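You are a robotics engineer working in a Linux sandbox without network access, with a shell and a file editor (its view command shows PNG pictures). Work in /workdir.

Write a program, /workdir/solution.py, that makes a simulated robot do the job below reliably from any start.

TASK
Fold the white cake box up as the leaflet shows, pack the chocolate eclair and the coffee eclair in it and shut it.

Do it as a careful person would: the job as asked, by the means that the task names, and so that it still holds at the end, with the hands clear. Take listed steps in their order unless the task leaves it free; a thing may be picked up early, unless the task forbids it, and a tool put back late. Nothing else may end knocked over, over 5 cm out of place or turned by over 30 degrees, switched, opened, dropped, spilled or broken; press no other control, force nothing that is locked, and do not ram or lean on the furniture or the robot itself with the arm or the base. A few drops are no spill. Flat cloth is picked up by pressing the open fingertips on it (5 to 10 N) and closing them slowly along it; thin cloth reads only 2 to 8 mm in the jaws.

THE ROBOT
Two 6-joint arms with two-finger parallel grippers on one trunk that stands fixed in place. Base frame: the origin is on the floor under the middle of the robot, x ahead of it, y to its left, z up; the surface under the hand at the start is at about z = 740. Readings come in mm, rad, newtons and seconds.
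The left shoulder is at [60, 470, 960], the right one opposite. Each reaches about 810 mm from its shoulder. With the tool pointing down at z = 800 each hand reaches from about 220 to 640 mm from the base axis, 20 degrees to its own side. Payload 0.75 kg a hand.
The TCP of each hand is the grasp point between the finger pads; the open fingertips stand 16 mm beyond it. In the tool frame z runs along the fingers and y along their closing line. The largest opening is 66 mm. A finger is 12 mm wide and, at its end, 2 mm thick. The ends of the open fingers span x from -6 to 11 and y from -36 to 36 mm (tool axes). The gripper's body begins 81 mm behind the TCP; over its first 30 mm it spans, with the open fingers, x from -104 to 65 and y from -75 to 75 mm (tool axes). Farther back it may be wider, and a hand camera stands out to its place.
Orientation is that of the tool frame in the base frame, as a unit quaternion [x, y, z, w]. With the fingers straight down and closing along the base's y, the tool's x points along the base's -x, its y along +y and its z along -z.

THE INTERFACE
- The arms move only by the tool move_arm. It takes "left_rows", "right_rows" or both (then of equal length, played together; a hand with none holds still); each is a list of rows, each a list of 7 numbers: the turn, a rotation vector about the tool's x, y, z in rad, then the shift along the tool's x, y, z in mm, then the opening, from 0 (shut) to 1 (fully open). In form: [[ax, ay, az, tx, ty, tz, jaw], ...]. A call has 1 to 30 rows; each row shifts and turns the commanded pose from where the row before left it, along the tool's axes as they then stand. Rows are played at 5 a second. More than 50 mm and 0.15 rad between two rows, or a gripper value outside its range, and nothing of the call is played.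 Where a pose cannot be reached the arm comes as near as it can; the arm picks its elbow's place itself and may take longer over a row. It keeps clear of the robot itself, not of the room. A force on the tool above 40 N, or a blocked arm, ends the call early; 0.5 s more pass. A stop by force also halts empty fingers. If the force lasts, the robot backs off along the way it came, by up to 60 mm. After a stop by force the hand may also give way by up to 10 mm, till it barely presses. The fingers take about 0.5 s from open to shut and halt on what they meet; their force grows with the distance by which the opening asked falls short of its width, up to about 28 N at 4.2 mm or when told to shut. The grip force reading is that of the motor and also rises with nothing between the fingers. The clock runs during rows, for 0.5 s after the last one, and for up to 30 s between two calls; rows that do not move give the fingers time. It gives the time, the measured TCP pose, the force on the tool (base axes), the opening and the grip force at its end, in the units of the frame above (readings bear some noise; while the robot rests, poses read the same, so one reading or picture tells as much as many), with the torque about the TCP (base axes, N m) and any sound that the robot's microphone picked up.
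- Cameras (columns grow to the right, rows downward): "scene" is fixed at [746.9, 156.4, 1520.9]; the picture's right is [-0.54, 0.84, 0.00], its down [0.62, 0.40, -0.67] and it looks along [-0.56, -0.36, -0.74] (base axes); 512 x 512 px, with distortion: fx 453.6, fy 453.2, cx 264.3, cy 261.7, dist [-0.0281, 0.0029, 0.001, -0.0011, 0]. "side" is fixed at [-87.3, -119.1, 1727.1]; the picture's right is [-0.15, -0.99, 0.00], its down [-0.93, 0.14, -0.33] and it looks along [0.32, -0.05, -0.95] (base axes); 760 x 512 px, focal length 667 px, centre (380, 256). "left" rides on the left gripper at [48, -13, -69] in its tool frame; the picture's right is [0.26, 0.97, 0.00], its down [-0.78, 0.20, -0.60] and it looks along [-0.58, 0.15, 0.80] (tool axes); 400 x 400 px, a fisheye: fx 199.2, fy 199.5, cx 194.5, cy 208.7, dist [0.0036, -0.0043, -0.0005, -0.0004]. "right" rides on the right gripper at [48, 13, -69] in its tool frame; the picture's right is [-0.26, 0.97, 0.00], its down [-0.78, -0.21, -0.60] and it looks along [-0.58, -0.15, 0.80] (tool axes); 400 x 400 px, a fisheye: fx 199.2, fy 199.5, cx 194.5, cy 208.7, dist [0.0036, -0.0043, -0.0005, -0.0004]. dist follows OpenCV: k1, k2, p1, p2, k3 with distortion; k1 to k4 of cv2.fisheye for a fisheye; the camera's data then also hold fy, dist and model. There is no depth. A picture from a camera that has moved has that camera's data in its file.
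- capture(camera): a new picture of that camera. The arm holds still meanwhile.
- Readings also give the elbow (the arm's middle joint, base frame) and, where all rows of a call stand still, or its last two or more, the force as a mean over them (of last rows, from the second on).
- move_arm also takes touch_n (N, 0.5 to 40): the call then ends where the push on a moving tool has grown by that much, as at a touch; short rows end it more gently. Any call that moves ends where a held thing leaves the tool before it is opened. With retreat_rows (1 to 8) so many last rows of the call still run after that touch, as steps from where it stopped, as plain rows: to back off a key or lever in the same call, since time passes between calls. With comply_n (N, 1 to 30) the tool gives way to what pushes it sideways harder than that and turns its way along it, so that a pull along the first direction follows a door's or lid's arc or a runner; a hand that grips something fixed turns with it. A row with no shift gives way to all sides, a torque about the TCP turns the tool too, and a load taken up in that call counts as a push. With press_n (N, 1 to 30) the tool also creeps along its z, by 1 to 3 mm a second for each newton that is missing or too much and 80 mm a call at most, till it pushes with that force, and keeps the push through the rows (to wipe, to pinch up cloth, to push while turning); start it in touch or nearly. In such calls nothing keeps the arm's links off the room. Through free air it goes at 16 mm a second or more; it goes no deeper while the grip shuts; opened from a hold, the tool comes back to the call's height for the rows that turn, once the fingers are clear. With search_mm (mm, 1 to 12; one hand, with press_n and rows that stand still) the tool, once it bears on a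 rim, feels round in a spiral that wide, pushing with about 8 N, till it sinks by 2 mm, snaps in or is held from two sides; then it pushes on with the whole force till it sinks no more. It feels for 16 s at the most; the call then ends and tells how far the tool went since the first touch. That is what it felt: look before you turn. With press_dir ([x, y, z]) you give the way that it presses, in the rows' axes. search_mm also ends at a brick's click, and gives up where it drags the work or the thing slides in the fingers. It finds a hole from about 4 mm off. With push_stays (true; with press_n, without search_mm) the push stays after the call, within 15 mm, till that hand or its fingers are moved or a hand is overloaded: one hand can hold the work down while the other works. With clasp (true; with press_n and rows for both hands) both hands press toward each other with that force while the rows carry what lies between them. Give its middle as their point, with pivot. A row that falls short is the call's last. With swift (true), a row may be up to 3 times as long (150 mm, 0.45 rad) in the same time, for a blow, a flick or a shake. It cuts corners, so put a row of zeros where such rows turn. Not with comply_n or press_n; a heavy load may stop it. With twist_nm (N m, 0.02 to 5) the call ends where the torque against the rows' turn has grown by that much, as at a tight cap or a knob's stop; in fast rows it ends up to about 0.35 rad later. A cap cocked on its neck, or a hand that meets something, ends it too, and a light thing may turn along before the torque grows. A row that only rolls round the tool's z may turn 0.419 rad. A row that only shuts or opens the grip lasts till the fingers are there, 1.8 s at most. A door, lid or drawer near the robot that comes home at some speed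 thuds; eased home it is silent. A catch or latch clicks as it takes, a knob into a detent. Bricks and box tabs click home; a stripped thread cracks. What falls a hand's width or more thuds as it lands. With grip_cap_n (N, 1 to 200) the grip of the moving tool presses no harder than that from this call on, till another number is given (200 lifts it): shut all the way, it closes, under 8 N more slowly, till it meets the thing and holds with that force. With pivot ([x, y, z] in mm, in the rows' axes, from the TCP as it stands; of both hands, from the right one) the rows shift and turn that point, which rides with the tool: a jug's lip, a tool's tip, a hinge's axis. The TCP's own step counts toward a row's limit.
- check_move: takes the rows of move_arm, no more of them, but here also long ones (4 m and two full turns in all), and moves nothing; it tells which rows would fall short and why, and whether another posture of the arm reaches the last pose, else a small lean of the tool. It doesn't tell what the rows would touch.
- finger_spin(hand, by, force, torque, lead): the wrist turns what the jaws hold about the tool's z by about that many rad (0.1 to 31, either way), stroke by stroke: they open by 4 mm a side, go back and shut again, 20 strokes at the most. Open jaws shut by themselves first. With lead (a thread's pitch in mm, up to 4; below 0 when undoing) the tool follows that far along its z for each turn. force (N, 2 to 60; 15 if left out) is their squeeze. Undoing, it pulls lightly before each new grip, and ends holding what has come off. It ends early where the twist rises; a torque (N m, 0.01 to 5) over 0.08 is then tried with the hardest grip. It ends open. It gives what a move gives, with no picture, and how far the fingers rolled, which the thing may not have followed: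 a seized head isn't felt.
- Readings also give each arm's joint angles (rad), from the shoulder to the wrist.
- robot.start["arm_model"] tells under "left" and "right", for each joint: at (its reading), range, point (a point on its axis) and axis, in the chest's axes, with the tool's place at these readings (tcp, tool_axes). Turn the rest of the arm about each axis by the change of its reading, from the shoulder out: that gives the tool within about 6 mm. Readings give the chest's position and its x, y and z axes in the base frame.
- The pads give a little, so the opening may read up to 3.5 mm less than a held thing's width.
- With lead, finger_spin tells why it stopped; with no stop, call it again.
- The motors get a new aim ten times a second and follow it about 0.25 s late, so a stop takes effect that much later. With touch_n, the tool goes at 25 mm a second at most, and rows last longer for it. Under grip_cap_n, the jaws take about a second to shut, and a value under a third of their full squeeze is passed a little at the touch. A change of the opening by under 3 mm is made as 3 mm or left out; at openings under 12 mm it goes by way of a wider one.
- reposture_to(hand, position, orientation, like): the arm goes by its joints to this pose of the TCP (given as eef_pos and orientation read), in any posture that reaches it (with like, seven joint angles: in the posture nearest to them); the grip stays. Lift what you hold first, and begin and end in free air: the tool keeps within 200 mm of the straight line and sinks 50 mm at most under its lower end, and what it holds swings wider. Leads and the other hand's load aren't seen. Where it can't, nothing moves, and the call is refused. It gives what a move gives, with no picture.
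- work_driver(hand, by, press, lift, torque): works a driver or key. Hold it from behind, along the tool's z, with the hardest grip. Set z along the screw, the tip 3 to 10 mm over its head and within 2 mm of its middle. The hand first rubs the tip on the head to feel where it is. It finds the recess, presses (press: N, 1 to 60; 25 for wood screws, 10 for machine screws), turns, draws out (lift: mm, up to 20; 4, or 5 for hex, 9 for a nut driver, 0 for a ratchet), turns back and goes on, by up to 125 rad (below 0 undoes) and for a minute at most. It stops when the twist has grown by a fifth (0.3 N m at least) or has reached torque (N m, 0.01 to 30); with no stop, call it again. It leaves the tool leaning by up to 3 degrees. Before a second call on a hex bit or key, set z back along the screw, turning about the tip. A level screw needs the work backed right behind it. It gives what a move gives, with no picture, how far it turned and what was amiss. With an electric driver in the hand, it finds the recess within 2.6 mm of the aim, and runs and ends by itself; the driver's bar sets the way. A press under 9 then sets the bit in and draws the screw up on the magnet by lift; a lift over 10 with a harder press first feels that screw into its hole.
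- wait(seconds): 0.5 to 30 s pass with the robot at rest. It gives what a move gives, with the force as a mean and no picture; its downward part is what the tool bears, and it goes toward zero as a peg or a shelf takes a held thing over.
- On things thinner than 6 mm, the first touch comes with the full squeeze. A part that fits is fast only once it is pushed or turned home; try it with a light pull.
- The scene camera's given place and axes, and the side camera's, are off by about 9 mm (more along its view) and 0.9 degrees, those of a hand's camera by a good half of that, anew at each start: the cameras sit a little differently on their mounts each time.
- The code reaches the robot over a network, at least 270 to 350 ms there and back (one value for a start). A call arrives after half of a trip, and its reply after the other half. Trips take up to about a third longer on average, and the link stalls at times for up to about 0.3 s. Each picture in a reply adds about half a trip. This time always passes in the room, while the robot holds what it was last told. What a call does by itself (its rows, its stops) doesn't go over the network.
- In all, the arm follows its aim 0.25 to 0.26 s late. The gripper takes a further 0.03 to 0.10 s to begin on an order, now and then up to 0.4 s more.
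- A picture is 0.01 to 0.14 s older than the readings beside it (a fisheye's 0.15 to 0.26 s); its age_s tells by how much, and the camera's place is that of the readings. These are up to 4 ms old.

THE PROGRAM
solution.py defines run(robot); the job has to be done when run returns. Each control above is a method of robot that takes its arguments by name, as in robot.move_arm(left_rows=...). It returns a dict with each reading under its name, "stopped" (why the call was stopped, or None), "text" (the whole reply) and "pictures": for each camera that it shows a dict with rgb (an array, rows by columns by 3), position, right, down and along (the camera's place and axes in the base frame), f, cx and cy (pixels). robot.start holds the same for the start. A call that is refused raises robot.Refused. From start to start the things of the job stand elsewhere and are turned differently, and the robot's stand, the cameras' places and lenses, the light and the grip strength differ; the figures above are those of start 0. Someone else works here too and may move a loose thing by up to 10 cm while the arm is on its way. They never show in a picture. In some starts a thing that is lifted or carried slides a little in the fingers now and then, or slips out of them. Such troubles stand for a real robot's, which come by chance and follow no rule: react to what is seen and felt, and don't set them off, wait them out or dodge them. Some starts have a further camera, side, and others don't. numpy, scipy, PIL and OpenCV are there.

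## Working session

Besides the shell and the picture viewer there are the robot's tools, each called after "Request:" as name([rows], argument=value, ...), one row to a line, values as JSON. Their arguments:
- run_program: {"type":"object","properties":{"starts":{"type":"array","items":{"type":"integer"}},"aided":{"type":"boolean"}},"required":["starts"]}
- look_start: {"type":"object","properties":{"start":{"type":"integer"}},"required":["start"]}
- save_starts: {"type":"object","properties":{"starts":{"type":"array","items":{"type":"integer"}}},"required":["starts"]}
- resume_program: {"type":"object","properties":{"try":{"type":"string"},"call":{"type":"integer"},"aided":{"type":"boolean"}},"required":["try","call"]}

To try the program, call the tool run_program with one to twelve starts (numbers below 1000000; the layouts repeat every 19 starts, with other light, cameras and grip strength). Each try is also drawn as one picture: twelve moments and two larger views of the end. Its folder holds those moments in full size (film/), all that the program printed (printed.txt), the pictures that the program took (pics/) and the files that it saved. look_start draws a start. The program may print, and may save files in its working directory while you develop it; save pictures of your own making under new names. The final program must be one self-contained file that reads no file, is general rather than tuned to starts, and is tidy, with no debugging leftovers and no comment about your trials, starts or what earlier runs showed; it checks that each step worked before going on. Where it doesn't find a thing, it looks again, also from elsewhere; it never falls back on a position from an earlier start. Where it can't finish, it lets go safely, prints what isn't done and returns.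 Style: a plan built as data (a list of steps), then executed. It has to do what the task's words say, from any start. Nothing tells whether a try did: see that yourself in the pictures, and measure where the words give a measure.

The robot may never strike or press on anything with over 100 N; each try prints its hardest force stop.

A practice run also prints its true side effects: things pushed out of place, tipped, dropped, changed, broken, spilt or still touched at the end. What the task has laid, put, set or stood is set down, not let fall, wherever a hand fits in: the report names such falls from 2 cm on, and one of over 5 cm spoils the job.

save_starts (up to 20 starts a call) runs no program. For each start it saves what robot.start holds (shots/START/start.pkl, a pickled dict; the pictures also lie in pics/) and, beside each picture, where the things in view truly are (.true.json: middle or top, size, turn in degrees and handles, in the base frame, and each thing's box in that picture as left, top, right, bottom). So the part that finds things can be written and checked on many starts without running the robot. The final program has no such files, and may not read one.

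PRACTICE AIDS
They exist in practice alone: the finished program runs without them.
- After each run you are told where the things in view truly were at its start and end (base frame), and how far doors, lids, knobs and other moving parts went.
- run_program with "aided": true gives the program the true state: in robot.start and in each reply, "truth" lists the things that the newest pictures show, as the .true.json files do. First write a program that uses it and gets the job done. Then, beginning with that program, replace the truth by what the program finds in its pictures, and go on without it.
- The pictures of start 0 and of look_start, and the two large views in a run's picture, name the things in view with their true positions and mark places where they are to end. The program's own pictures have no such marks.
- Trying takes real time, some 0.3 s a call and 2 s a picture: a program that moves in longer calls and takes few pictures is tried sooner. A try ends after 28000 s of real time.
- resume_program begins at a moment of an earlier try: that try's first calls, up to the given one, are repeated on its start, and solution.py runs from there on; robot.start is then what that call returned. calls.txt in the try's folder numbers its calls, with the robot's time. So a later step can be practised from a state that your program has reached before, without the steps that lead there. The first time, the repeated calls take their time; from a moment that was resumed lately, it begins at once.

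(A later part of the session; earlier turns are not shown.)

Request:
run_program(starts=[132,133,134,135,136,137,138,139,140,141,142,143], aided=true)

```text
start 132: the program ran to its end; ended at 2280 s after 1018 calls; force stops 4, the hardest at 44 N; side effects: none; picture: runs/078_start132/film.png
truly, at the start (base frame, mm): white cake box middle [349.0, -184.0, 741.0], turned -170.0 degrees; chocolate eclair middle [315.0, 304.0, 756.0], turned 7.0 degrees; white cake box inside top [349.0, -185.0, 743.0], turned -170.0 degrees; coffee eclair middle [390.0, 313.0, 756.0], turned 7.0 degrees; small baking tray middle [353.0, 309.0, 745.0], turned 7.0 degrees; white cake box wall top middle [325.0, -47.0, 741.0], turned to -0.0 degrees (shut 90.0, open 0.0); white cake box inner wall middle [320.0, -20.0, 741.0], turned to 0.0 degrees (shut 90.0, open 0.0); white cake box front wall middle [330.0, -74.0, 741.0], turned to -0.0 degrees (shut 90.0, open 0.0); white cake box right front ear middle [225.0, -91.0, 741.0], turned to -0.0 degrees (shut 90.0, open 0.0); white cake box left front ear middle [434.0, -54.0, 741.0], turned to -0.0 degrees (shut 90.0, open 0.0); white cake box right side middle [245.0, -202.0, 741.0], turned to 0.0 degrees (shut 90.0, open 0.0); white cake box left side middle [454.0, -165.0, 741.0], turned to 0.0 degrees (shut 90.0, open 0.0); white cake box back wall middle [369.0, -293.0, 741.0], turned to -0.0 degrees (shut 90.0, open 0.0); white cake box right back ear middle [264.0, -311.0, 741.0], turned to 0.0 degrees (shut 90.0, open 0.0); cake box leaflet middle [632.0, -148.0, 873.0], turned -96.0 degrees; white cake box left back ear middle [473.0, -274.0, 741.0], turned to 0.0 degrees (shut 90.0, open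 0.0)
truly, at the end (base frame, mm): white cake box middle [341.0, -94.0, 741.0], turned -173.0 degrees; chocolate eclair middle [372.0, -98.0, 755.0], turned 7.0 degrees; white cake box inside top [342.0, -96.0, 743.0], turned -173.0 degrees; coffee eclair middle [313.0, -104.0, 755.0], turned 6.0 degrees; small baking tray middle [352.0, 309.0, 745.0], turned 7.0 degrees; white cake box right back ear middle [297.0, -183.0, 766.0], turned to 89.5 degrees (shut 90.0, open 0.0); white cake box back wall middle [351.0, -181.0, 766.0], turned to 87.4 degrees (shut 90.0, open 0.0); white cake box left back ear middle [405.0, -171.0, 766.0], turned to 89.5 degrees (shut 90.0, open 0.0); white cake box lid middle [342.0, -101.0, 791.0], turned to 91.9 degrees (shut 90.0, open 0.0); white cake box right lid wing middle [268.0, -106.0, 773.0], turned to 97.4 degrees (shut 90.0, open 0.0); white cake box right side middle [260.0, -103.0, 766.0], turned to 89.1 degrees (shut 90.0, open 0.0)
truly, parts that move: white cake box wall top turns from 90 (shut) to 0 (open) degrees: -0 at the start, -0 to 87.3 on the way, 85.6 at the end; white cake box inner wall turns from 90 (shut) to 0 (open) degrees: 0 at the start, -1.5 to 120.1 on the way, 93.5 at the end; white cake box front wall turns from 90 (shut) to 0 (open) degrees: -0 at the start, -0.2 to 94.8 on the way, 89.4 at the end; white cake box right front ear turns from 90 (shut) to 0 (open) degrees: -0 at the start, -2 to 130.6 on the way, 89.6 at the end; white cake box left front ear turns from 90 (shut) to 0 (open) degrees: -0 at the start, -9.5 to 136.5 on the way, 89.6 at the end; white cake box right side turns from 90 (shut) to 0 (open) degrees: 0 at the start, 0 to 135.3 on the way, 89.1 at the end; white cake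 box left side turns from 90 (shut) to 0 (open) degrees: 0 at the start, 0 to 139.1 on the way, 89.1 at the end; white cake box back wall turns from 90 (shut) to 0 (open) degrees: -0 at the start, -0.5 to 90.7 on the way, 87.4 at the end
pack the first eclair: the jaws hold no eclair
pack the second eclair: the eclair is no longer where it was seen
The box is folded, packed and shut.

start 133: the program ran to its end; ended at 2325 s after 1093 calls; force stops 4, the hardest at 40 N; side effects: none; picture: runs/078_start133/film.png
truly, at the start (base frame, mm): white cake box middle [302.0, -276.0, 741.0], turned -177.0 degrees; chocolate eclair middle [295.0, 131.0, 756.0], turned -162.0 degrees; white cake box inside top [302.0, -277.0, 743.0], turned -177.0 degrees; coffee eclair middle [222.0, 108.0, 756.0], turned -162.0 degrees; small baking tray middle [258.0, 120.0, 745.0], turned -162.0 degrees; white cake box back wall middle [308.0, -387.0, 741.0], turned to -0.0 degrees (shut 90.0, open 0.0); white cake box left side middle [408.0, -270.0, 741.0], turned to 0.0 degrees (shut 90.0, open 0.0); white cake box left back ear middle [414.0, -380.0, 741.0], turned to 0.0 degrees (shut 90.0, open 0.0); white cake box right side middle [196.0, -281.0, 741.0], turned to 0.0 degrees (shut 90.0, open 0.0); white cake box front wall middle [296.0, -164.0, 741.0], turned to -0.0 degrees (shut 90.0, open 0.0); white cake box right back ear middle [202.0, -392.0, 741.0], turned to 0.0 degrees (shut 90.0, open 0.0); white cake box inner wall middle [293.0, -109.0, 741.0], turned to 0.0 degrees (shut 90.0, open 0.0); cake box leaflet middle [586.0, -262.0, 873.0], turned -87.0 degrees; white cake box left front ear middle [402.0, -157.0, 741.0], turned to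 -0.0 degrees (shut 90.0, open 0.0); white cake box wall top middle [294.0, -137.0, 741.0], turned to -0.0 degrees (shut 90.0, open 0.0); white cake box lid middle [314.0, -492.0, 741.0], turned to 0.0 degrees (shut 90.0, open 0.0)
truly, at the end (base frame, mm): white cake box middle [343.0, -107.0, 741.0], turned -170.0 degrees; white cake box inside top [344.0, -109.0, 743.0], turned -170.0 degrees; white cake box back wall middle [358.0, -193.0, 766.0], turned to 88.3 degrees (shut 90.0, open 0.0); cake box leaflet middle [597.0, -260.0, 873.0], turned -87.0 degrees; white cake box right lid wing middle [271.0, -122.0, 774.0], turned to 98.2 degrees (shut 90.0, open 0.0); white cake box lid middle [345.0, -113.0, 793.0], turned to 90.0 degrees (shut 90.0, open 0.0); white cake box right side middle [263.0, -121.0, 766.0], turned to 89.0 degrees (shut 90.0, open 0.0); small baking tray middle [258.0, 120.0, 745.0], turned -162.0 degrees
truly, parts that move: white cake box back wall turns from 90 (shut) to 0 (open) degrees: -0 at the start, -0.4 to 90.6 on the way, 88.3 at the end; white cake box left side turns from 90 (shut) to 0 (open) degrees: 0 at the start, 0 to 144.5 on the way, 89.1 at the end; white cake box left back ear turns from 90 (shut) to 0 (open) degrees: 0 at the start, -19 to 154.5 on the way, 89.7 at the end; white cake box right side turns from 90 (shut) to 0 (open) degrees: 0 at the start, 0 to 139 on the way, 89 at the end; white cake box front wall turns from 90 (shut) to 0 (open) degrees: -0 at the start, -0.9 to 91 on the way, 89.4 at the end; white cake box right back ear turns from 90 (shut) to 0 (open) degrees: 0 at the start, -9.1 to 156.9 on the way, 89.5 at the end; white cake box inner wall turns from 90 (shut) to 0 (open) degrees: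 0 at the start, -0.9 to 119.6 on the way, 93 at the end; white cake box left front ear turns from 90 (shut) to 0 (open) degrees: -0 at the start, -18.7 to 136.7 on the way, 89.6 at the end
The box is folded, packed and shut.

start 134: the program ran to its end; ended at 2517 s after 1171 calls; force stops 0; side effects: none; picture: runs/078_start134/film.png
truly, at the start (base frame, mm): white cake box middle [317.0, -82.0, 741.0], turned 165.0 degrees; chocolate eclair middle [384.0, 335.0, 756.0], turned -143.0 degrees; white cake box inside top [316.0, -84.0, 743.0], turned 165.0 degrees; coffee eclair middle [324.0, 289.0, 756.0], turned -143.0 degrees; white cake box left side middle [419.0, -110.0, 741.0], turned to 0.0 degrees (shut 90.0, open 0.0); white cake box front wall middle [346.0, 25.0, 741.0], turned to -0.0 degrees (shut 90.0, open 0.0); white cake box wall top middle [353.0, 52.0, 741.0], turned to -0.0 degrees (shut 90.0, open 0.0); white cake box left front ear middle [449.0, -2.0, 741.0], turned to -0.0 degrees (shut 90.0, open 0.0); white cake box right side middle [214.0, -55.0, 741.0], turned to 0.0 degrees (shut 90.0, open 0.0); white cake box back wall middle [287.0, -190.0, 741.0], turned to -0.0 degrees (shut 90.0, open 0.0); white cake box inner wall middle [360.0, 78.0, 741.0], turned to 0.0 degrees (shut 90.0, open 0.0); white cake box left back ear middle [390.0, -217.0, 741.0], turned to 0.0 degrees (shut 90.0, open 0.0); white cake box right front ear middle [244.0, 54.0, 741.0], turned to -0.0 degrees (shut 90.0, open 0.0); white cake box right back ear middle [185.0, -161.0, 741.0], turned to 0.0 degrees (shut 90.0, open 0.0); cake box leaflet middle [633.0, -140.0, 873.0], turned -88.0 degrees; small baking tray middle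 [354.0, 312.0, 745.0], turned -143.0 degrees
truly, at the end (base frame, mm): white cake box middle [350.0, -82.0, 741.0], turned -176.0 degrees; white cake box inside top [350.0, -84.0, 743.0], turned -176.0 degrees; small baking tray middle [354.0, 312.0, 745.0], turned -143.0 degrees; white cake box back wall middle [356.0, -170.0, 766.0], turned to 87.5 degrees (shut 90.0, open 0.0); white cake box lid middle [350.0, -89.0, 790.0], turned to 92.8 degrees (shut 90.0, open 0.0); white cake box right lid wing middle [275.0, -91.0, 771.0], turned to 96.8 degrees (shut 90.0, open 0.0)
truly, parts that move: white cake box left side turns from 90 (shut) to 0 (open) degrees: 0 at the start, 0 to 141.1 on the way, 89.4 at the end; white cake box front wall turns from 90 (shut) to 0 (open) degrees: -0 at the start, -0.2 to 91.1 on the way, 89.4 at the end; white cake box wall top turns from 90 (shut) to 0 (open) degrees: -0 at the start, -0 to 95.8 on the way, 92 at the end; white cake box left front ear turns from 90 (shut) to 0 (open) degrees: -0 at the start, -10.4 to 134.6 on the way, 89.6 at the end; white cake box right side turns from 90 (shut) to 0 (open) degrees: 0 at the start, 0 to 142.3 on the way, 89.4 at the end; white cake box back wall turns from 90 (shut) to 0 (open) degrees: -0 at the start, -1 to 90.6 on the way, 87.5 at the end; white cake box inner wall turns from 90 (shut) to 0 (open) degrees: 0 at the start, -1.3 to 109.2 on the way, 87.1 at the end; white cake box left back ear turns from 90 (shut) to 0 (open) degrees: 0 at the start, -10.6 to 156.6 on the way, 89.5 at the end
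The box is folded, packed and shut.

start 135: the program ran to its end; ended at 2366 s after 1097 calls; force stops 6, the hardest at 44 N; side effects: none; picture: runs/078_start135/film.png
truly, at the start (base frame, mm): white cake box middle [349.0, -236.0, 741.0], turned -177.0 degrees; chocolate eclair middle [478.0, 201.0, 756.0], turned -105.0 degrees; white cake box inside top [349.0, -238.0, 743.0], turned -177.0 degrees; coffee eclair middle [458.0, 127.0, 756.0], turned -105.0 degrees; small baking tray middle [468.0, 164.0, 745.0], turned -105.0 degrees; white cake box inner wall middle [339.0, -70.0, 741.0], turned to 0.0 degrees (shut 90.0, open 0.0); white cake box left side middle [455.0, -230.0, 741.0], turned to 0.0 degrees (shut 90.0, open 0.0); white cake box wall top middle [341.0, -97.0, 741.0], turned to -0.0 degrees (shut 90.0, open 0.0); white cake box back wall middle [355.0, -347.0, 741.0], turned to -0.0 degrees (shut 90.0, open 0.0); white cake box left back ear middle [461.0, -341.0, 741.0], turned to 0.0 degrees (shut 90.0, open 0.0); white cake box front wall middle [343.0, -125.0, 741.0], turned to -0.0 degrees (shut 90.0, open 0.0); white cake box right side middle [243.0, -242.0, 741.0], turned to 0.0 degrees (shut 90.0, open 0.0); white cake box left front ear middle [448.0, -118.0, 741.0], turned to -0.0 degrees (shut 90.0, open 0.0); white cake box right back ear middle [249.0, -353.0, 741.0], turned to 0.0 degrees (shut 90.0, open 0.0); cake box leaflet middle [674.0, -267.0, 873.0], turned -89.0 degrees; white cake box right front ear middle [237.0, -130.0, 741.0], turned to -0.0 degrees (shut 90.0, open 0.0)
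truly, at the end (base frame, mm): white cake box inside top [348.0, -97.0, 743.0], turned -174.0 degrees; white cake box right back ear middle [260.0, -210.0, 766.0], turned to -36.2 degrees (shut 90.0, open 0.0); white cake box back wall middle [356.0, -183.0, 766.0], turned to 87.3 degrees (shut 90.0, open 0.0); white cake box lid middle [348.0, -102.0, 792.0], turned to 91.4 degrees (shut 90.0, open 0.0); small baking tray middle [467.0, 168.0, 745.0], turned -106.0 degrees; white cake box right lid wing middle [273.0, -106.0, 773.0], turned to 95.9 degrees (shut 90.0, open 0.0)
truly, parts that move: white cake box inner wall turns from 90 (shut) to 0 (open) degrees: 0 at the start, -0.3 to 125.8 on the way, 95.6 at the end; white cake box left side turns from 90 (shut) to 0 (open) degrees: 0 at the start, 0 to 139.4 on the way, 89.1 at the end; white cake box wall top turns from 90 (shut) to 0 (open) degrees: -0 at the start, -0.1 to 86 on the way, 83.5 at the end; white cake box back wall turns from 90 (shut) to 0 (open) degrees: -0 at the start, -0.4 to 91.2 on the way, 87.3 at the end; white cake box left back ear turns from 90 (shut) to 0 (open) degrees: 0 at the start, -7 to 159.7 on the way, 89.4 at the end; white cake box front wall turns from 90 (shut) to 0 (open) degrees: -0 at the start, -1 to 92.2 on the way, 89.4 at the end; white cake box right side turns from 90 (shut) to 0 (open) degrees: 0 at the start, 0 to 146.9 on the way, 88.8 at the end; white cake box left front ear turns from 90 (shut) to 0 (open) degrees: -0 at the start, -6.7 to 131.2 on the way, 89.6 at the end
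fold the near back ear in: stopped in row 5 (right hand): the force on the tool passed its limit at 40 N (the readings are from after the stop); the commanded pose is now the measured one
pack the first eclair: the eclair is no longer where it was seen
pack the first eclair: the jaws hold no eclair
The box is folded, packed and shut.

start 136: the program ran to its end; ended at 2639 s after 1182 calls; force stops 0; side effects: none; picture: runs/078_start136/film.png
truly, at the start (base frame, mm): white cake box middle [362.0, -198.0, 741.0], turned 169.0 degrees; chocolate eclair middle [432.0, 193.0, 756.0], turned -147.0 degrees; white cake box inside top [361.0, -200.0, 743.0], turned 169.0 degrees; coffee eclair middle [369.0, 151.0, 756.0], turned -147.0 degrees; white cake box left side middle [466.0, -219.0, 741.0], turned to 0.0 degrees (shut 90.0, open 0.0); white cake box left back ear middle [444.0, -327.0, 741.0], turned to 0.0 degrees (shut 90.0, open 0.0); white cake box back wall middle [340.0, -307.0, 741.0], turned to -0.0 degrees (shut 90.0, open 0.0); white cake box front wall middle [383.0, -89.0, 741.0], turned to -0.0 degrees (shut 90.0, open 0.0); white cake box left front ear middle [488.0, -109.0, 741.0], turned to -0.0 degrees (shut 90.0, open 0.0); white cake box right side middle [257.0, -177.0, 741.0], turned to 0.0 degrees (shut 90.0, open 0.0); cake box leaflet middle [669.0, -305.0, 873.0], turned -91.0 degrees; white cake box right back ear middle [236.0, -286.0, 741.0], turned to 0.0 degrees (shut 90.0, open 0.0); white cake box wall top middle [389.0, -62.0, 741.0], turned to -0.0 degrees (shut 90.0, open 0.0); white cake box lid middle [319.0, -411.0, 741.0], turned to 0.0 degrees (shut 90.0, open 0.0); white cake box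 left lid wing middle [413.0, -433.0, 741.0], turned to 0.0 degrees (shut 90.0, open 0.0); small baking tray middle [400.0, 172.0, 745.0], turned -147.0 degrees
truly, at the end (base frame, mm): white cake box middle [336.0, -96.0, 741.0], turned -173.0 degrees; chocolate eclair middle [368.0, -97.0, 755.0], turned 8.0 degrees; white cake box inside top [336.0, -97.0, 743.0], turned -173.0 degrees; coffee eclair middle [307.0, -101.0, 755.0], turned 8.0 degrees; white cake box right back ear middle [293.0, -185.0, 766.0], turned to 89.4 degrees (shut 90.0, open 0.0); white cake box back wall middle [347.0, -183.0, 766.0], turned to 87.4 degrees (shut 90.0, open 0.0); white cake box left back ear middle [400.0, -172.0, 766.0], turned to 89.5 degrees (shut 90.0, open 0.0); small baking tray middle [401.0, 172.0, 745.0], turned -146.0 degrees; white cake box lid middle [337.0, -103.0, 791.0], turned to 92.1 degrees (shut 90.0, open 0.0); white cake box right lid wing middle [262.0, -108.0, 772.0], turned to 96.6 degrees (shut 90.0, open 0.0); white cake box right side middle [255.0, -106.0, 766.0], turned to 89.5 degrees (shut 90.0, open 0.0)
truly, parts that move: white cake box left side turns from 90 (shut) to 0 (open) degrees: 0 at the start, 0 to 137.9 on the way, 89.5 at the end; white cake box left back ear turns from 90 (shut) to 0 (open) degrees: 0 at the start, -4.8 to 159.6 on the way, 89.5 at the end; white cake box back wall turns from 90 (shut) to 0 (open) degrees: -0 at the start, -1.4 to 90.7 on the way, 87.4 at the end; white cake box front wall turns from 90 (shut) to 0 (open) degrees: -0 at the start, -2.1 to 90.6 on the way, 89.4 at the end; white cake box left front ear turns from 90 (shut) to 0 (open) degrees: -0 at the start, -4.7 to 131 on the way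, 89.6 at the end; white cake box right side turns from 90 (shut) to 0 (open) degrees: 0 at the start, 0 to 145.6 on the way, 89.5 at the end; white cake box right back ear turns from 90 (shut) to 0 (open) degrees: 0 at the start, -22.1 to 158.1 on the way, 89.4 at the end; white cake box wall top turns from 90 (shut) to 0 (open) degrees: -0 at the start, -0.1 to 98.1 on the way, 92.4 at the end
The box is folded, packed and shut.

start 137: the program ran to its end; ended at 2450 s after 1128 calls; force stops 3, the hardest at 45 N; side effects: none; picture: runs/078_start137/film.png
truly, at the start (base frame, mm): white cake box middle [461.0, -240.0, 741.0], turned 164.0 degrees; chocolate eclair middle [530.0, 117.0, 756.0], turned 178.0 degrees; white cake box inside top [461.0, -242.0, 743.0], turned 164.0 degrees; coffee eclair middle [455.0, 120.0, 756.0], turned 178.0 degrees; white cake box back wall middle [431.0, -347.0, 741.0], turned to -0.0 degrees (shut 90.0, open 0.0); white cake box right side middle [359.0, -211.0, 741.0], turned to 0.0 degrees (shut 90.0, open 0.0); white cake box right back ear middle [329.0, -317.0, 741.0], turned to 0.0 degrees (shut 90.0, open 0.0); white cake box left side middle [563.0, -269.0, 741.0], turned to 0.0 degrees (shut 90.0, open 0.0); white cake box left back ear middle [533.0, -375.0, 741.0], turned to 0.0 degrees (shut 90.0, open 0.0); white cake box front wall middle [492.0, -133.0, 741.0], turned to -0.0 degrees (shut 90.0, open 0.0); white cake box right front ear middle [390.0, -103.0, 741.0], turned to -0.0 degrees (shut 90.0, open 0.0); white cake box lid middle [402.0, -449.0, 741.0], turned to 0.0 degrees (shut 90.0, open 0.0); white cake box right lid wing middle [309.0, -426.0, 741.0], turned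 to 0.0 degrees (shut 90.0, open 0.0); white cake box wall top middle [500.0, -106.0, 741.0], turned to -0.0 degrees (shut 90.0, open 0.0); white cake box left front ear middle [594.0, -161.0, 741.0], turned to -0.0 degrees (shut 90.0, open 0.0); white cake box inner wall middle [507.0, -80.0, 741.0], turned to 0.0 degrees (shut 90.0, open 0.0)
truly, at the end (base frame, mm): white cake box middle [336.0, -84.0, 741.0], turned -170.0 degrees; chocolate eclair middle [365.0, -87.0, 755.0], turned -170.0 degrees; white cake box inside top [336.0, -86.0, 743.0], turned -170.0 degrees; coffee eclair middle [305.0, -94.0, 755.0], turned -170.0 degrees; white cake box right back ear middle [297.0, -176.0, 766.0], turned to 89.4 degrees (shut 90.0, open 0.0); white cake box back wall middle [352.0, -170.0, 766.0], turned to 87.3 degrees (shut 90.0, open 0.0); white cake box left back ear middle [404.0, -156.0, 766.0], turned to 89.4 degrees (shut 90.0, open 0.0); white cake box right lid wing middle [262.0, -101.0, 774.0], turned to 95.6 degrees (shut 90.0, open 0.0); white cake box lid middle [337.0, -91.0, 793.0], turned to 90.9 degrees (shut 90.0, open 0.0); white cake box right side middle [255.0, -99.0, 766.0], turned to 89.1 degrees (shut 90.0, open 0.0)
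truly, parts that move: white cake box back wall turns from 90 (shut) to 0 (open) degrees: -0 at the start, -0.9 to 90.6 on the way, 87.3 at the end; white cake box right side turns from 90 (shut) to 0 (open) degrees: 0 at the start, 0 to 135.6 on the way, 89.1 at the end; white cake box right back ear turns from 90 (shut) to 0 (open) degrees: 0 at the start, -3.1 to 155.3 on the way, 89.4 at the end; white cake box left side turns from 90 (shut) to 0 (open) degrees: 0 at the start, 0 to 136.2 on the way, 89.1 at the end; white cake box left back ear turns from 90 (shut) to 0 (open) degrees: 0 at the start, -3.5 to 157.9 on the way, 89.4 at the end; white cake box front wall turns from 90 (shut) to 0 (open) degrees: -0 at the start, -0.2 to 92.6 on the way, 89.4 at the end; white cake box right front ear turns from 90 (shut) to 0 (open) degrees: -0 at the start, -3.1 to 133.8 on the way, 89.6 at the end; white cake box lid turns from 90 (shut) to 0 (open) degrees: 0 at the start, -0.7 to 90.9 on the way, 90.9 at the end
pack the second eclair: the eclair is no longer where it was seen
The box is folded, packed and shut.

start 138: the program ran to its end; ended at 2456 s after 1136 calls; force stops 2, the hardest at 45 N; side effects: none; picture: runs/078_start138/film.png
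truly, at the start (base frame, mm): white cake box middle [456.0, -298.0, 741.0], turned -176.0 degrees; chocolate eclair middle [453.0, 111.0, 756.0], turned -146.0 degrees; white cake box inside top [456.0, -300.0, 743.0], turned -176.0 degrees; coffee eclair middle [390.0, 68.0, 756.0], turned -146.0 degrees; white cake box right side middle [350.0, -306.0, 741.0], turned to 0.0 degrees (shut 90.0, open 0.0); white cake box right back ear middle [359.0, -416.0, 741.0], turned to 0.0 degrees (shut 90.0, open 0.0); white cake box back wall middle [465.0, -409.0, 741.0], turned to -0.0 degrees (shut 90.0, open 0.0); white cake box right front ear middle [342.0, -194.0, 741.0], turned to -0.0 degrees (shut 90.0, open 0.0); white cake box front wall middle [448.0, -187.0, 741.0], turned to -0.0 degrees (shut 90.0, open 0.0); white cake box wall top middle [446.0, -159.0, 741.0], turned to -0.0 degrees (shut 90.0, open 0.0); white cake box left side middle [562.0, -290.0, 741.0], turned to 0.0 degrees (shut 90.0, open 0.0); white cake box inner wall middle [444.0, -132.0, 741.0], turned to 0.0 degrees (shut 90.0, open 0.0); white cake box left back ear middle [570.0, -400.0, 741.0], turned to 0.0 degrees (shut 90.0, open 0.0); white cake box left front ear middle [554.0, -178.0, 741.0], turned to -0.0 degrees (shut 90.0, open 0.0); white cake box right lid wing middle [377.0, -525.0, 741.0], turned to 0.0 degrees (shut 90.0, open 0.0); white cake box lid middle [472.0, -515.0, 741.0], turned to 0.0 degrees (shut 90.0, open 0.0)
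truly, at the end (base frame, mm): white cake box inside top [344.0, -131.0, 743.0], turned -171.0 degrees; white cake box back wall middle [358.0, -216.0, 766.0], turned to 87.6 degrees (shut 90.0, open 0.0); white cake box right lid wing middle [271.0, -146.0, 771.0], turned to 97.6 degrees (shut 90.0, open 0.0); white cake box lid middle [345.0, -137.0, 790.0], turned to 92.7 degrees (shut 90.0, open 0.0); white cake box right side middle [263.0, -143.0, 766.0], turned to 89.5 degrees (shut 90.0, open 0.0); white cake box left lid wing middle [421.0, -121.0, 771.0], turned to 89.8 degrees (shut 90.0, open 0.0)
truly, parts that move: white cake box right side turns from 90 (shut) to 0 (open) degrees: 0 at the start, 0 to 134.5 on the way, 89.5 at the end; white cake box right back ear turns from 90 (shut) to 0 (open) degrees: 0 at the start, -0.6 to 155.4 on the way, 90.4 at the end; white cake box back wall turns from 90 (shut) to 0 (open) degrees: -0 at the start, -0.7 to 90.7 on the way, 87.6 at the end; white cake box right front ear turns from 90 (shut) to 0 (open) degrees: -0 at the start, -0.6 to 127.3 on the way, 89.6 at the end; white cake box front wall turns from 90 (shut) to 0 (open) degrees: -0 at the start, -0.2 to 91.5 on the way, 89.4 at the end; white cake box wall top turns from 90 (shut) to 0 (open) degrees: -0 at the start, -0.1 to 99.7 on the way, 92.8 at the end; white cake box left side turns from 90 (shut) to 0 (open) degrees: 0 at the start, 0 to 137.7 on the way, 89.5 at the end; white cake box inner wall turns from 90 (shut) to 0 (open) degrees: 0 at the start, -1.5 to 99.2 on the way, 86.3 at the end
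roll the inner wall into its slots: stopped in row 6 (left hand): the held thing left the tool; the commanded pose is now the measured one
The box is folded, packed and shut.

start 139: the program ran to its end; ended at 2247 s after 1079 calls; force stops 3, the hardest at 42 N; side effects: none; picture: runs/078_start139/film.png
truly, at the start (base frame, mm): white cake box middle [345.0, -47.0, 741.0], turned 164.0 degrees; chocolate eclair middle [354.0, 220.0, 756.0], turned 67.0 degrees; white cake box inside top [345.0, -49.0, 743.0], turned 164.0 degrees; coffee eclair middle [384.0, 290.0, 756.0], turned 67.0 degrees; white cake box right side middle [244.0, -17.0, 741.0], turned to -0.0 degrees (shut 90.0, open 0.0); small baking tray middle [369.0, 255.0, 745.0], turned 67.0 degrees; white cake box back wall middle [314.0, -154.0, 741.0], turned to -0.0 degrees (shut 90.0, open 0.0); white cake box right back ear middle [212.0, -123.0, 741.0], turned to 0.0 degrees (shut 90.0, open 0.0); white cake box inner wall middle [393.0, 113.0, 741.0], turned to 0.0 degrees (shut 90.0, open 0.0); white cake box wall top middle [385.0, 86.0, 741.0], turned to -0.0 degrees (shut 90.0, open 0.0); white cake box front wall middle [377.0, 60.0, 741.0], turned to -0.0 degrees (shut 90.0, open 0.0); white cake box right front ear middle [276.0, 91.0, 741.0], turned to -0.0 degrees (shut 90.0, open 0.0); white cake box left side middle [447.0, -77.0, 741.0], turned to -0.0 degrees (shut 90.0, open 0.0); white cake box left back ear middle [416.0, -183.0, 741.0], turned to 0.0 degrees (shut 90.0, open 0.0); white cake box lid middle [284.0, -255.0, 741.0], turned to 0.0 degrees (shut 90.0, open 0.0); white cake box right lid wing middle [191.0, -231.0, 741.0], turned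 to 0.0 degrees (shut 90.0, open 0.0)
truly, at the end (base frame, mm): white cake box inside top [343.0, -98.0, 743.0], turned -173.0 degrees; small baking tray middle [369.0, 255.0, 745.0], turned 67.0 degrees; white cake box right back ear middle [298.0, -186.0, 766.0], turned to 89.4 degrees (shut 90.0, open 0.0); white cake box back wall middle [353.0, -184.0, 766.0], turned to 87.3 degrees (shut 90.0, open 0.0); white cake box lid middle [344.0, -104.0, 793.0], turned to 91.1 degrees (shut 90.0, open 0.0); white cake box right lid wing middle [268.0, -109.0, 774.0], turned to 94.4 degrees (shut 90.0, open 0.0); white cake box right side middle [262.0, -106.0, 766.0], turned to 89.1 degrees (shut 90.0, open 0.0)
truly, parts that move: white cake box right side turns from 90 (shut) to 0 (open) degrees: -0 at the start, -0 to 139 on the way, 89.1 at the end; white cake box back wall turns from 90 (shut) to 0 (open) degrees: -0 at the start, -0.5 to 90.6 on the way, 87.3 at the end; white cake box right back ear turns from 90 (shut) to 0 (open) degrees: 0 at the start, -9.3 to 153.1 on the way, 89.4 at the end; white cake box inner wall turns from 90 (shut) to 0 (open) degrees: 0 at the start, -1.2 to 107.6 on the way, 91.3 at the end; white cake box wall top turns from 90 (shut) to 0 (open) degrees: -0 at the start, -0.1 to 88.6 on the way, 87.9 at the end; white cake box front wall turns from 90 (shut) to 0 (open) degrees: -0 at the start, -0.2 to 93.4 on the way, 89.4 at the end; white cake box right front ear turns from 90 (shut) to 0 (open) degrees: -0 at the start, -9.3 to 130.7 on the way, 89.6 at the end; white cake box left side turns from 90 (shut) to 0 (open) degrees: -0 at the start, -0 to 126.6 on the way, 89.1 at the end
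The box is folded, packed and shut.

start 140: the program ran to its end; ended at 2482 s after 1149 calls; force stops 1, the hardest at 40 N; side effects: none; picture: runs/078_start140/film.png
truly, at the start (base frame, mm): white cake box middle [360.0, -211.0, 741.0], turned 177.0 degrees; chocolate eclair middle [443.0, 222.0, 756.0], turned -145.0 degrees; white cake box inside top [360.0, -212.0, 743.0], turned 177.0 degrees; coffee eclair middle [381.0, 179.0, 756.0], turned -145.0 degrees; white cake box front wall middle [367.0, -99.0, 741.0], turned to -0.0 degrees (shut 90.0, open 0.0); white cake box wall top middle [369.0, -72.0, 741.0], turned to -0.0 degrees (shut 90.0, open 0.0); white cake box right front ear middle [261.0, -92.0, 741.0], turned to -0.0 degrees (shut 90.0, open 0.0); white cake box inner wall middle [370.0, -44.0, 741.0], turned to 0.0 degrees (shut 90.0, open 0.0); white cake box right side middle [254.0, -204.0, 741.0], turned to 0.0 degrees (shut 90.0, open 0.0); white cake box left front ear middle [473.0, -105.0, 741.0], turned to -0.0 degrees (shut 90.0, open 0.0); small baking tray middle [412.0, 201.0, 745.0], turned -145.0 degrees; white cake box left side middle [466.0, -217.0, 741.0], turned to 0.0 degrees (shut 90.0, open 0.0); cake box leaflet middle [609.0, -202.0, 873.0], turned -100.0 degrees; white cake box back wall middle [354.0, -322.0, 741.0], turned to -0.0 degrees (shut 90.0, open 0.0); white cake box right back ear middle [248.0, -315.0, 741.0], turned to 0.0 degrees (shut 90.0, open 0.0); white cake box left back ear middle [460.0, -327.0, 741.0], turned to 0.0 degrees (shut 90.0, open 0.0)
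truly, at the end (base frame, mm): white cake box middle [343.0, -84.0, 741.0], turned -171.0 degrees; chocolate eclair middle [314.0, -94.0, 755.0], turned -171.0 degrees; white cake box inside top [343.0, -85.0, 743.0], turned -171.0 degrees; coffee eclair middle [372.0, -82.0, 755.0], turned 8.0 degrees; white cake box right back ear middle [302.0, -174.0, 766.0], turned to 89.4 degrees (shut 90.0, open 0.0); white cake box back wall middle [356.0, -170.0, 766.0], turned to 87.6 degrees (shut 90.0, open 0.0); small baking tray middle [412.0, 201.0, 745.0], turned -145.0 degrees; white cake box left back ear middle [409.0, -158.0, 766.0], turned to 89.4 degrees (shut 90.0, open 0.0); white cake box right lid wing middle [270.0, -99.0, 770.0], turned to 97.2 degrees (shut 90.0, open 0.0); white cake box lid middle [344.0, -90.0, 789.0], turned to 93.7 degrees (shut 90.0, open 0.0)
truly, parts that move: white cake box front wall turns from 90 (shut) to 0 (open) degrees: -0 at the start, -0.3 to 90 on the way, 89.4 at the end; white cake box wall top turns from 90 (shut) to 0 (open) degrees: -0 at the start, -0.1 to 99.2 on the way, 92.1 at the end; white cake box right front ear turns from 90 (shut) to 0 (open) degrees: -0 at the start, -11.9 to 132.1 on the way, 89.6 at the end; white cake box inner wall turns from 90 (shut) to 0 (open) degrees: 0 at the start, -0.9 to 109.2 on the way, 87 at the end; white cake box right side turns from 90 (shut) to 0 (open) degrees: 0 at the start, 0 to 140.3 on the way, 89.5 at the end; white cake box left front ear turns from 90 (shut) to 0 (open) degrees: -0 at the start, -14.4 to 130.8 on the way, 89.6 at the end; white cake box left side turns from 90 (shut) to 0 (open) degrees: 0 at the start, 0 to 143 on the way, 89.5 at the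 end; white cake box back wall turns from 90 (shut) to 0 (open) degrees: -0 at the start, -0.7 to 90.7 on the way, 87.6 at the end
The box is folded, packed and shut.

start 141: the program ran to its end; ended at 2574 s after 1179 calls; force stops 3, the hardest at 40 N; side effects: none; picture: runs/078_start141/film.png
truly, at the start (base frame, mm): white cake box middle [379.0, -308.0, 741.0], turned -173.0 degrees; chocolate eclair middle [426.0, 165.0, 756.0], turned -113.0 degrees; white cake box inside top [380.0, -310.0, 743.0], turned -173.0 degrees; coffee eclair middle [397.0, 95.0, 756.0], turned -113.0 degrees; white cake box inner wall middle [360.0, -143.0, 741.0], turned to 0.0 degrees (shut 90.0, open 0.0); small baking tray middle [411.0, 130.0, 745.0], turned -113.0 degrees; white cake box wall top middle [363.0, -170.0, 741.0], turned to -0.0 degrees (shut 90.0, open 0.0); cake box leaflet middle [620.0, -350.0, 873.0], turned -89.0 degrees; white cake box right front ear middle [261.0, -209.0, 741.0], turned to -0.0 degrees (shut 90.0, open 0.0); white cake box front wall middle [366.0, -198.0, 741.0], turned to -0.0 degrees (shut 90.0, open 0.0); white cake box back wall middle [392.0, -419.0, 741.0], turned to -0.0 degrees (shut 90.0, open 0.0); white cake box left back ear middle [498.0, -406.0, 741.0], turned to 0.0 degrees (shut 90.0, open 0.0); white cake box left side middle [485.0, -296.0, 741.0], turned to 0.0 degrees (shut 90.0, open 0.0); white cake box left front ear middle [471.0, -184.0, 741.0], turned to -0.0 degrees (shut 90.0, open 0.0); white cake box right back ear middle [287.0, -431.0, 741.0], turned to 0.0 degrees (shut 90.0, open 0.0); white cake box right side middle [274.0, -321.0, 741.0], turned to 0.0 degrees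 (shut 90.0, open 0.0)
truly, at the end (base frame, mm): white cake box middle [342.0, -100.0, 741.0], turned -174.0 degrees; white cake box inside top [343.0, -102.0, 743.0], turned -174.0 degrees; white cake box back wall middle [352.0, -187.0, 766.0], turned to 87.4 degrees (shut 90.0, open 0.0); cake box leaflet middle [628.0, -349.0, 873.0], turned -89.0 degrees; white cake box lid middle [343.0, -107.0, 794.0], turned to 89.8 degrees (shut 90.0, open 0.0); white cake box right lid wing middle [268.0, -112.0, 776.0], turned to 96.3 degrees (shut 90.0, open 0.0); white cake box right side middle [261.0, -109.0, 766.0], turned to 88.9 degrees (shut 90.0, open 0.0)
truly, parts that move: white cake box inner wall turns from 90 (shut) to 0 (open) degrees: 0 at the start, -0.4 to 123.9 on the way, 94.4 at the end; white cake box wall top turns from 90 (shut) to 0 (open) degrees: -0 at the start, -0.1 to 87.2 on the way, 84.8 at the end; white cake box right front ear turns from 90 (shut) to 0 (open) degrees: -0 at the start, -17.2 to 132.2 on the way, 89.6 at the end; white cake box front wall turns from 90 (shut) to 0 (open) degrees: -0 at the start, -0.7 to 91.9 on the way, 89.4 at the end; white cake box back wall turns from 90 (shut) to 0 (open) degrees: -0 at the start, -0.7 to 90.7 on the way, 87.4 at the end; white cake box left back ear turns from 90 (shut) to 0 (open) degrees: 0 at the start, -14.8 to 163.3 on the way, 91.1 at the end; white cake box left side turns from 90 (shut) to 0 (open) degrees: 0 at the start, 0 to 141.7 on the way, 88.9 at the end; white cake box left front ear turns from 90 (shut) to 0 (open) degrees: -0 at the start, -14.9 to 135.2 on the way, 89.6 at the end
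roll the inner wall into its slots: stopped in row 6 (left hand): the held thing left the tool; the commanded pose is now the measured one
The box is folded, packed and shut.

start 142: the program ran to its end; ended at 2824 s after 1294 calls; force stops 0; side effects: none; picture: runs/078_start142/film.png
truly, at the start (base frame, mm): white cake box middle [343.0, -146.0, 741.0], turned 169.0 degrees; chocolate eclair middle [377.0, 201.0, 756.0], turned -128.0 degrees; white cake box inside top [343.0, -148.0, 743.0], turned 169.0 degrees; coffee eclair middle [331.0, 141.0, 756.0], turned -128.0 degrees; white cake box right side middle [239.0, -126.0, 741.0], turned to 0.0 degrees (shut 90.0, open 0.0); white cake box back wall middle [323.0, -255.0, 741.0], turned to -0.0 degrees (shut 90.0, open 0.0); white cake box front wall middle [364.0, -37.0, 741.0], turned to -0.0 degrees (shut 90.0, open 0.0); white cake box right back ear middle [219.0, -235.0, 741.0], turned to 0.0 degrees (shut 90.0, open 0.0); white cake box left side middle [448.0, -166.0, 741.0], turned to 0.0 degrees (shut 90.0, open 0.0); white cake box right front ear middle [260.0, -16.0, 741.0], turned to -0.0 degrees (shut 90.0, open 0.0); white cake box wall top middle [369.0, -9.0, 741.0], turned to -0.0 degrees (shut 90.0, open 0.0); white cake box left back ear middle [427.0, -274.0, 741.0], turned to 0.0 degrees (shut 90.0, open 0.0); white cake box inner wall middle [374.0, 18.0, 741.0], turned to 0.0 degrees (shut 90.0, open 0.0); white cake box left front ear middle [468.0, -55.0, 741.0], turned to -0.0 degrees (shut 90.0, open 0.0); small baking tray middle [354.0, 171.0, 745.0], turned -128.0 degrees; white cake box lid middle [303.0, -360.0, 741.0], turned to 0.0 degrees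 (shut 90.0, open 0.0)
truly, at the end (base frame, mm): white cake box inside top [338.0, -106.0, 743.0], turned -170.0 degrees; white cake box back wall middle [353.0, -190.0, 766.0], turned to 87.9 degrees (shut 90.0, open 0.0); small baking tray middle [352.0, 168.0, 745.0], turned -128.0 degrees; white cake box right lid wing middle [265.0, -120.0, 774.0], turned to 98.1 degrees (shut 90.0, open 0.0); white cake box lid middle [339.0, -110.0, 793.0], turned to 90.5 degrees (shut 90.0, open 0.0); white cake box right side middle [257.0, -119.0, 766.0], turned to 89.0 degrees (shut 90.0, open 0.0)
truly, parts that move: white cake box right side turns from 90 (shut) to 0 (open) degrees: 0 at the start, 0 to 139 on the way, 89 at the end; white cake box back wall turns from 90 (shut) to 0 (open) degrees: -0 at the start, -1.3 to 90.6 on the way, 87.9 at the end; white cake box front wall turns from 90 (shut) to 0 (open) degrees: -0 at the start, -0.2 to 91.2 on the way, 89.4 at the end; white cake box right back ear turns from 90 (shut) to 0 (open) degrees: 0 at the start, -9.3 to 158.9 on the way, 89.5 at the end; white cake box left side turns from 90 (shut) to 0 (open) degrees: 0 at the start, 0 to 145.5 on the way, 89 at the end; white cake box right front ear turns from 90 (shut) to 0 (open) degrees: -0 at the start, -9.3 to 131.5 on the way, 89.6 at the end; white cake box wall top turns from 90 (shut) to 0 (open) degrees: -0 at the start, -0.1 to 87.1 on the way, 84.7 at the end; white cake box left back ear turns from 90 (shut) to 0 (open) degrees: 0 at the start, -21.5 to 154.7 on the way, 89.4 at the end
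The box is folded, packed and shut.

start 143: the program ran to its end; ended at 2149 s after 1015 calls; force stops 2, the hardest at 47 N; side effects: none; picture: runs/078_start143/film.png
truly, at the start (base frame, mm): white cake box middle [360.0, -146.0, 741.0], turned 166.0 degrees; chocolate eclair middle [402.0, 209.0, 756.0], turned 62.0 degrees; white cake box inside top [359.0, -148.0, 743.0], turned 166.0 degrees; coffee eclair middle [437.0, 277.0, 756.0], turned 62.0 degrees; white cake box front wall middle [387.0, -38.0, 741.0], turned to -0.0 degrees (shut 90.0, open 0.0); white cake box wall top middle [394.0, -11.0, 741.0], turned to -0.0 degrees (shut 90.0, open 0.0); white cake box right front ear middle [285.0, -11.0, 741.0], turned to -0.0 degrees (shut 90.0, open 0.0); white cake box right side middle [257.0, -120.0, 741.0], turned to 0.0 degrees (shut 90.0, open 0.0); white cake box inner wall middle [401.0, 16.0, 741.0], turned to 0.0 degrees (shut 90.0, open 0.0); white cake box left front ear middle [490.0, -63.0, 741.0], turned to -0.0 degrees (shut 90.0, open 0.0); white cake box left side middle [462.0, -172.0, 741.0], turned to -0.0 degrees (shut 90.0, open 0.0); white cake box back wall middle [332.0, -254.0, 741.0], turned to -0.0 degrees (shut 90.0, open 0.0); white cake box right back ear middle [229.0, -227.0, 741.0], turned to 0.0 degrees (shut 90.0, open 0.0); white cake box left back ear middle [435.0, -279.0, 741.0], turned to 0.0 degrees (shut 90.0, open 0.0); small baking tray middle [420.0, 243.0, 745.0], turned 62.0 degrees; white cake box lid middle [306.0, -356.0, 741.0], turned to -0.0 degrees (shut 90.0, open 0.0)
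truly, at the end (base frame, mm): white cake box middle [341.0, -93.0, 741.0], turned -173.0 degrees; white cake box inside top [342.0, -95.0, 743.0], turned -173.0 degrees; white cake box right back ear middle [297.0, -182.0, 766.0], turned to 89.7 degrees (shut 90.0, open 0.0); small baking tray middle [420.0, 243.0, 745.0], turned 62.0 degrees; white cake box back wall middle [352.0, -180.0, 766.0], turned to 87.5 degrees (shut 90.0, open 0.0); white cake box lid middle [342.0, -100.0, 792.0], turned to 91.1 degrees (shut 90.0, open 0.0); white cake box right lid wing middle [267.0, -105.0, 774.0], turned to 95.4 degrees (shut 90.0, open 0.0); white cake box right side middle [260.0, -103.0, 766.0], turned to 89.1 degrees (shut 90.0, open 0.0)
truly, parts that move: white cake box front wall turns from 90 (shut) to 0 (open) degrees: -0 at the start, -0.2 to 92.4 on the way, 89.4 at the end; white cake box wall top turns from 90 (shut) to 0 (open) degrees: -0 at the start, -0 to 88.2 on the way, 85.6 at the end; white cake box right front ear turns from 90 (shut) to 0 (open) degrees: -0 at the start, -1.5 to 132.1 on the way, 89.6 at the end; white cake box right side turns from 90 (shut) to 0 (open) degrees: 0 at the start, 0 to 135 on the way, 89.1 at the end; white cake box inner wall turns from 90 (shut) to 0 (open) degrees: 0 at the start, -1.2 to 119.2 on the way, 93.6 at the end; white cake box left front ear turns from 90 (shut) to 0 (open) degrees: -0 at the start, -4.6 to 130.2 on the way, 89.6 at the end; white cake box left side turns from 90 (shut) to 0 (open) degrees: -0 at the start, -0 to 137.8 on the way, 89.1 at the end; white cake box back wall turns from 90 (shut) to 0 (open) degrees: -0 at the start, -1.3 to 90.6 on the way, 87.5 at the end
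The box is folded, packed and shut.
```

```bash
cd /workdir/dev && cp ../solution.py /tmp/sol78.py && python st.py 78 | cut -c1-900; python ro.py 78 | sed -E 's/\[[^]]*\]//g; s/ +/ /g'
```

```text
132 2280s  |0@0: ok |1@55: 9 23 39 66 83s |2@155: 18 33 56 66 80 |3@255: 80 |4@272: 82 |5@315: 81 |6@334: 75 |7@371: 8 17 32 51 63 |8@472: 21/61 |9@490: 89/179sss |10@558: 4 16s 32 59 66 97 |11@673: 19 34 59 66 98 |12@745: 19 34 61 |13@815: 92/94 |14@835: 14/-0 |15@852: 44/14 |16@868: nos(the jaws hold no eclai) ok |17@928: no(the eclair is no longe) ok |18@982: 87/92/88
133 2325s  |0@0: ok |1@49: 11 24 38 58 62 80 86 |2@197: 18 33 45 65 82 |3@307: 83 |4@327: 82 |5@376: 81 |6@397: 76 |7@418: 10 22 33 50 66 |8@531: 22/63 |9@551: 89/179s |10@627: 8s 23 38 58 62 99 |11@745: 19 34 58 64 98 |12@828: 19 34 62 |13@902: 92/93 |14@924: 13/-1 |15@973: 43/11 |16@994: ok |17@1026: ok |18@1055: 88/90/90
134 2517s  |0@0: ok |1@49: 4 18 34 57s 61 79 84 |2@204: 18 34 56 62 72 85 |3@323: 79 |4@341: 79 |5@387: 80 |6@408: 78 |7@449: 9 18 29 51 62 |8@555: 22/59 |9@576: 51/113s 89/179s |10@735: 6 20 35 59s 62 98 |11@856: 18 35 57 62 97 |12@936: 20 35 61 |13@1012: 92/93 |14@1034: 13/4 |15@1053: 42/9 |16@1070: ok |17@1105: ok |18@1133: 88/93/87
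135 2366s  |0@0: ok |1@54: 7 12s 24 38 67 83 |2@173: 17 33 54s 65 80s 88ss |3@312: 79 |4@330: 3sss(stopped in row 5 (righ) -4 |5@407: 74 |6@427: 76 |7@449: 18 30 45 68 |8@539: 21/68 |9@559: 89/179 |10@635: 14 31 44 67 98 |11@732: 18 34 57 65 96 |12@809: 20 36 63 |13@886: 94/-4 |14@908: 12/5 |15@926: 43/10 |16@943: no(the eclair is no longe) nos(the jaws hold no eclai) ok |17@1034: ok |18@1060: 87/91/88
136 2639s  |0@0: ok |1@50: 12 23 37 59ss 66 82 |2@160: 18 33 57s 66 75 82s 85 87 |3@306: 79 |4@322: 81 |5@362: 74 |6@379: 79 |7@416: 0 7 12 24 33 53s 66 |8@557: 20/65 |9@574: 90/176s 89/172 89/179s |10@793: 13 30 43 67 99 |11@885: 19 34 53 66s 97 |12@963: 20 34 60 |13@1034: 94/94 |14@1054: 14/-0 |15@1071: 43/11 |16@1087: ok |17@1120: ok |18@1148: 87/92/87
137 2449s  |0@0: ok |1@50: 7 14 20 35 58s 66 81 |2@165: 18 33 56s 66 80s |3@270: 78 |4@286: 81 |5@326: 79 |6@345: 76 |7@364: 0 0 1 0 1 3 9 10 18 33 54s 67 |8@593: 23/63 |9@611: 89/179sss |10@668: 0 6 18 34 62ss 62 95 |11@792: 13 25s 39 59s 62 96 |12@890: 18 34 64 |13@961: 93/92 |14@981: 10/9 |15@997: 44/14 |16@1013: ok |17@1047: no(the eclair is no longe) ok |18@1094: 87/91/88
138 2456s  |0@0: ok |1@49: 11 24 39 58s 66 82 |2@152: 17 33 54 66 80 |3@256: 79 |4@274: 79 |5@319: 75 |6@367: 75 |7@410: 1 13 22 32 52 66 |8@534: 21/66 |9@553: 90/152sss(stopped in row 6 (left) 89/179s |10@697: 4 19 35 58 66 99 |11@815: 18 33 56 66 98 |12@897: 18 34 62 |13@974: 95/92 |14@996: 11/6 |15@1014: 42/9 |16@1031: ok |17@1066: ok |18@1097: 88/93/87
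139 2247s  |0@0: ok |1@50: 7 13 24 38 66 73s |2@176: 14 30 53 61 72 83 |3@299: 79 |4@318: 78 |5@365: 75 |6@384: 77 |7@405: 12 13 24 40 64 |8@519: 22/60 |9@539: 89/179sss |10@599: 12 29 42 67 100 |11@702: 4 5 19 34 60s 61 95 |12@828: 6 22 36 58s |13@926: 94/90 |14@948: 12/6 |15@967: 42/8 |16@984: ok |17@1018: ok |18@1041: 87/91/88
140 2482s  |0@0: ok |1@67: 6 19 35 57 62 80 85 |2@185: 18 34 58 66 80 84 |3@299: 79 |4@316: 82 |5@358: 76 |6@376: 76 |7@410: 0 12 22 33 54 66 |8@529: 22/62 |9@547: 89/169s 89/179ss |10@722: 0 9 20 36 61s 61 97 |11@855: 18 36 60 64 98s |12@947: 19 34 61 |13@1003: 94/94 |14@1023: 13/-1 |15@1040: 44/14 |16@1056: ok |17@1087: ok |18@1114: 88/94/86
141 2574s  |0@0: ok |1@62: 15 32 44 67s 84s |2@159: 18 33 54 66 81s 85 |3@286: 81 |4@306: 78 |5@351: 79 |6@372: 75 |7@393: 18 30 42 58 66 |8@502: 24/64 |9@523: 90/131sss(stopped in row 6 (left) 89/179ss |10@630: 13 30 42 67 100 |11@733: 17 32 44 66 97 |12@834: 19 34 60 |13@894: 97/89 |14@916: 13/4 |15@964: 42/8 |16@985: ok |17@1017: no no ok |18@1142: 87/90/89
142 2824s  |0@0: ok |1@48: 7 21 36 58s 66 77 87 |2@182: 18 33 56 66 78 82 |3@305: 80 |4@323: 80 |5@370: 80 |6@391: 77 |7@412: 0 7 18 29 44 67 |8@543: 22/63 |9@563: 52/110sss 89/179sss |10@788: 8 22 38 55 66s 97 |11@906: 11 25 39 60s 63 99 |12@1026: 19 34 61 |13@1105: 92/94 |14@1127: 12/6 |15@1175: 42/9 |16@1196: ok |17@1231: ok |18@1256: 88/90/89
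143 2149s  |0@0: ok |1@48: 11 22 37 45 66 82 |2@161: 17 33 54s 66 80s |3@274: 80 |4@292: 78 |5@340: 77 |6@361: 78 |7@383: 7 11 19 34 52 63 |8@514: 23/59 |9@534: 89/179ss |10@595: 15 31 43 67 99 |11@695: 19 34 58 62 96 |12@779: 19 34 62 |13@858: 93/93 |14@880: 11/8 |15@898: 43/12 |16@915: ok |17@951: ok |18@977: 88/91/88
132@490 dp-2,0,0 S P90/180 P90/180** P90/180 => 89/179 
133@551 dp-3,-1,0 P90/180** P90/181 => 89/179 
134@576 dp-2,2,0 S P89/163 P89/165 P89/167 P89/168 P89/173 => 51/113 
134@672 dp-0,4,-0 S P90/181** P90/179 => 89/179 
135@559 dp-1,0,0 P90/180 P90/180 P90/180** P90/180 => 89/179 
136@574 dp-3,0,1 S P89/163 P89/166 P89/170 P89/173 P90/176 P90/177 P90/176 P90/176 => 90/176 
136@687 P89/175 P89/174 P89/173 => 89/172 
136@735 dp-2,3,0 S** P90/180 P90/180 => 89/179 
137@611 dp-4,1,-0 S S P90/180** P90/179 => 89/179 
138@553 dp-2,-2,-1 S => 90/152 stopped in row 6 (left hand): the held thing left 
138@613 dp-3,0,-0 S P89/165 P89/168** P90/181 P90/179 => 89/179 
139@539 dp-2,-0,1 S P90/181** P90/179 => 89/179 
140@547 dp-1,-2,1 S P89/162 P89/164 P89/166 P89/168 P89/170 P89/173 P89/171 P89/170 => 89/169 
140@666 dp-1,-3,1 S P90/181** P90/179 => 89/179 
141@523 dp-1,-2,0 S S => 90/131 stopped in row 6 (left hand): the held thing left 
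141@565 dp-1,-1,-0 S P90/180** P90/180 => 89/179 
142@563 dp-1,0,-0 S P90/180 P90/180 P90/180 P90/180 P90/180 => 52/110 
142@683 dp-1,2,-1 S P90/180 P90/180 P90/180 P90/180 P90/180 P90/181** => 89/179 
143@534 dp-3,-0,1 S P90/180** P90/180 => 89/179 
```

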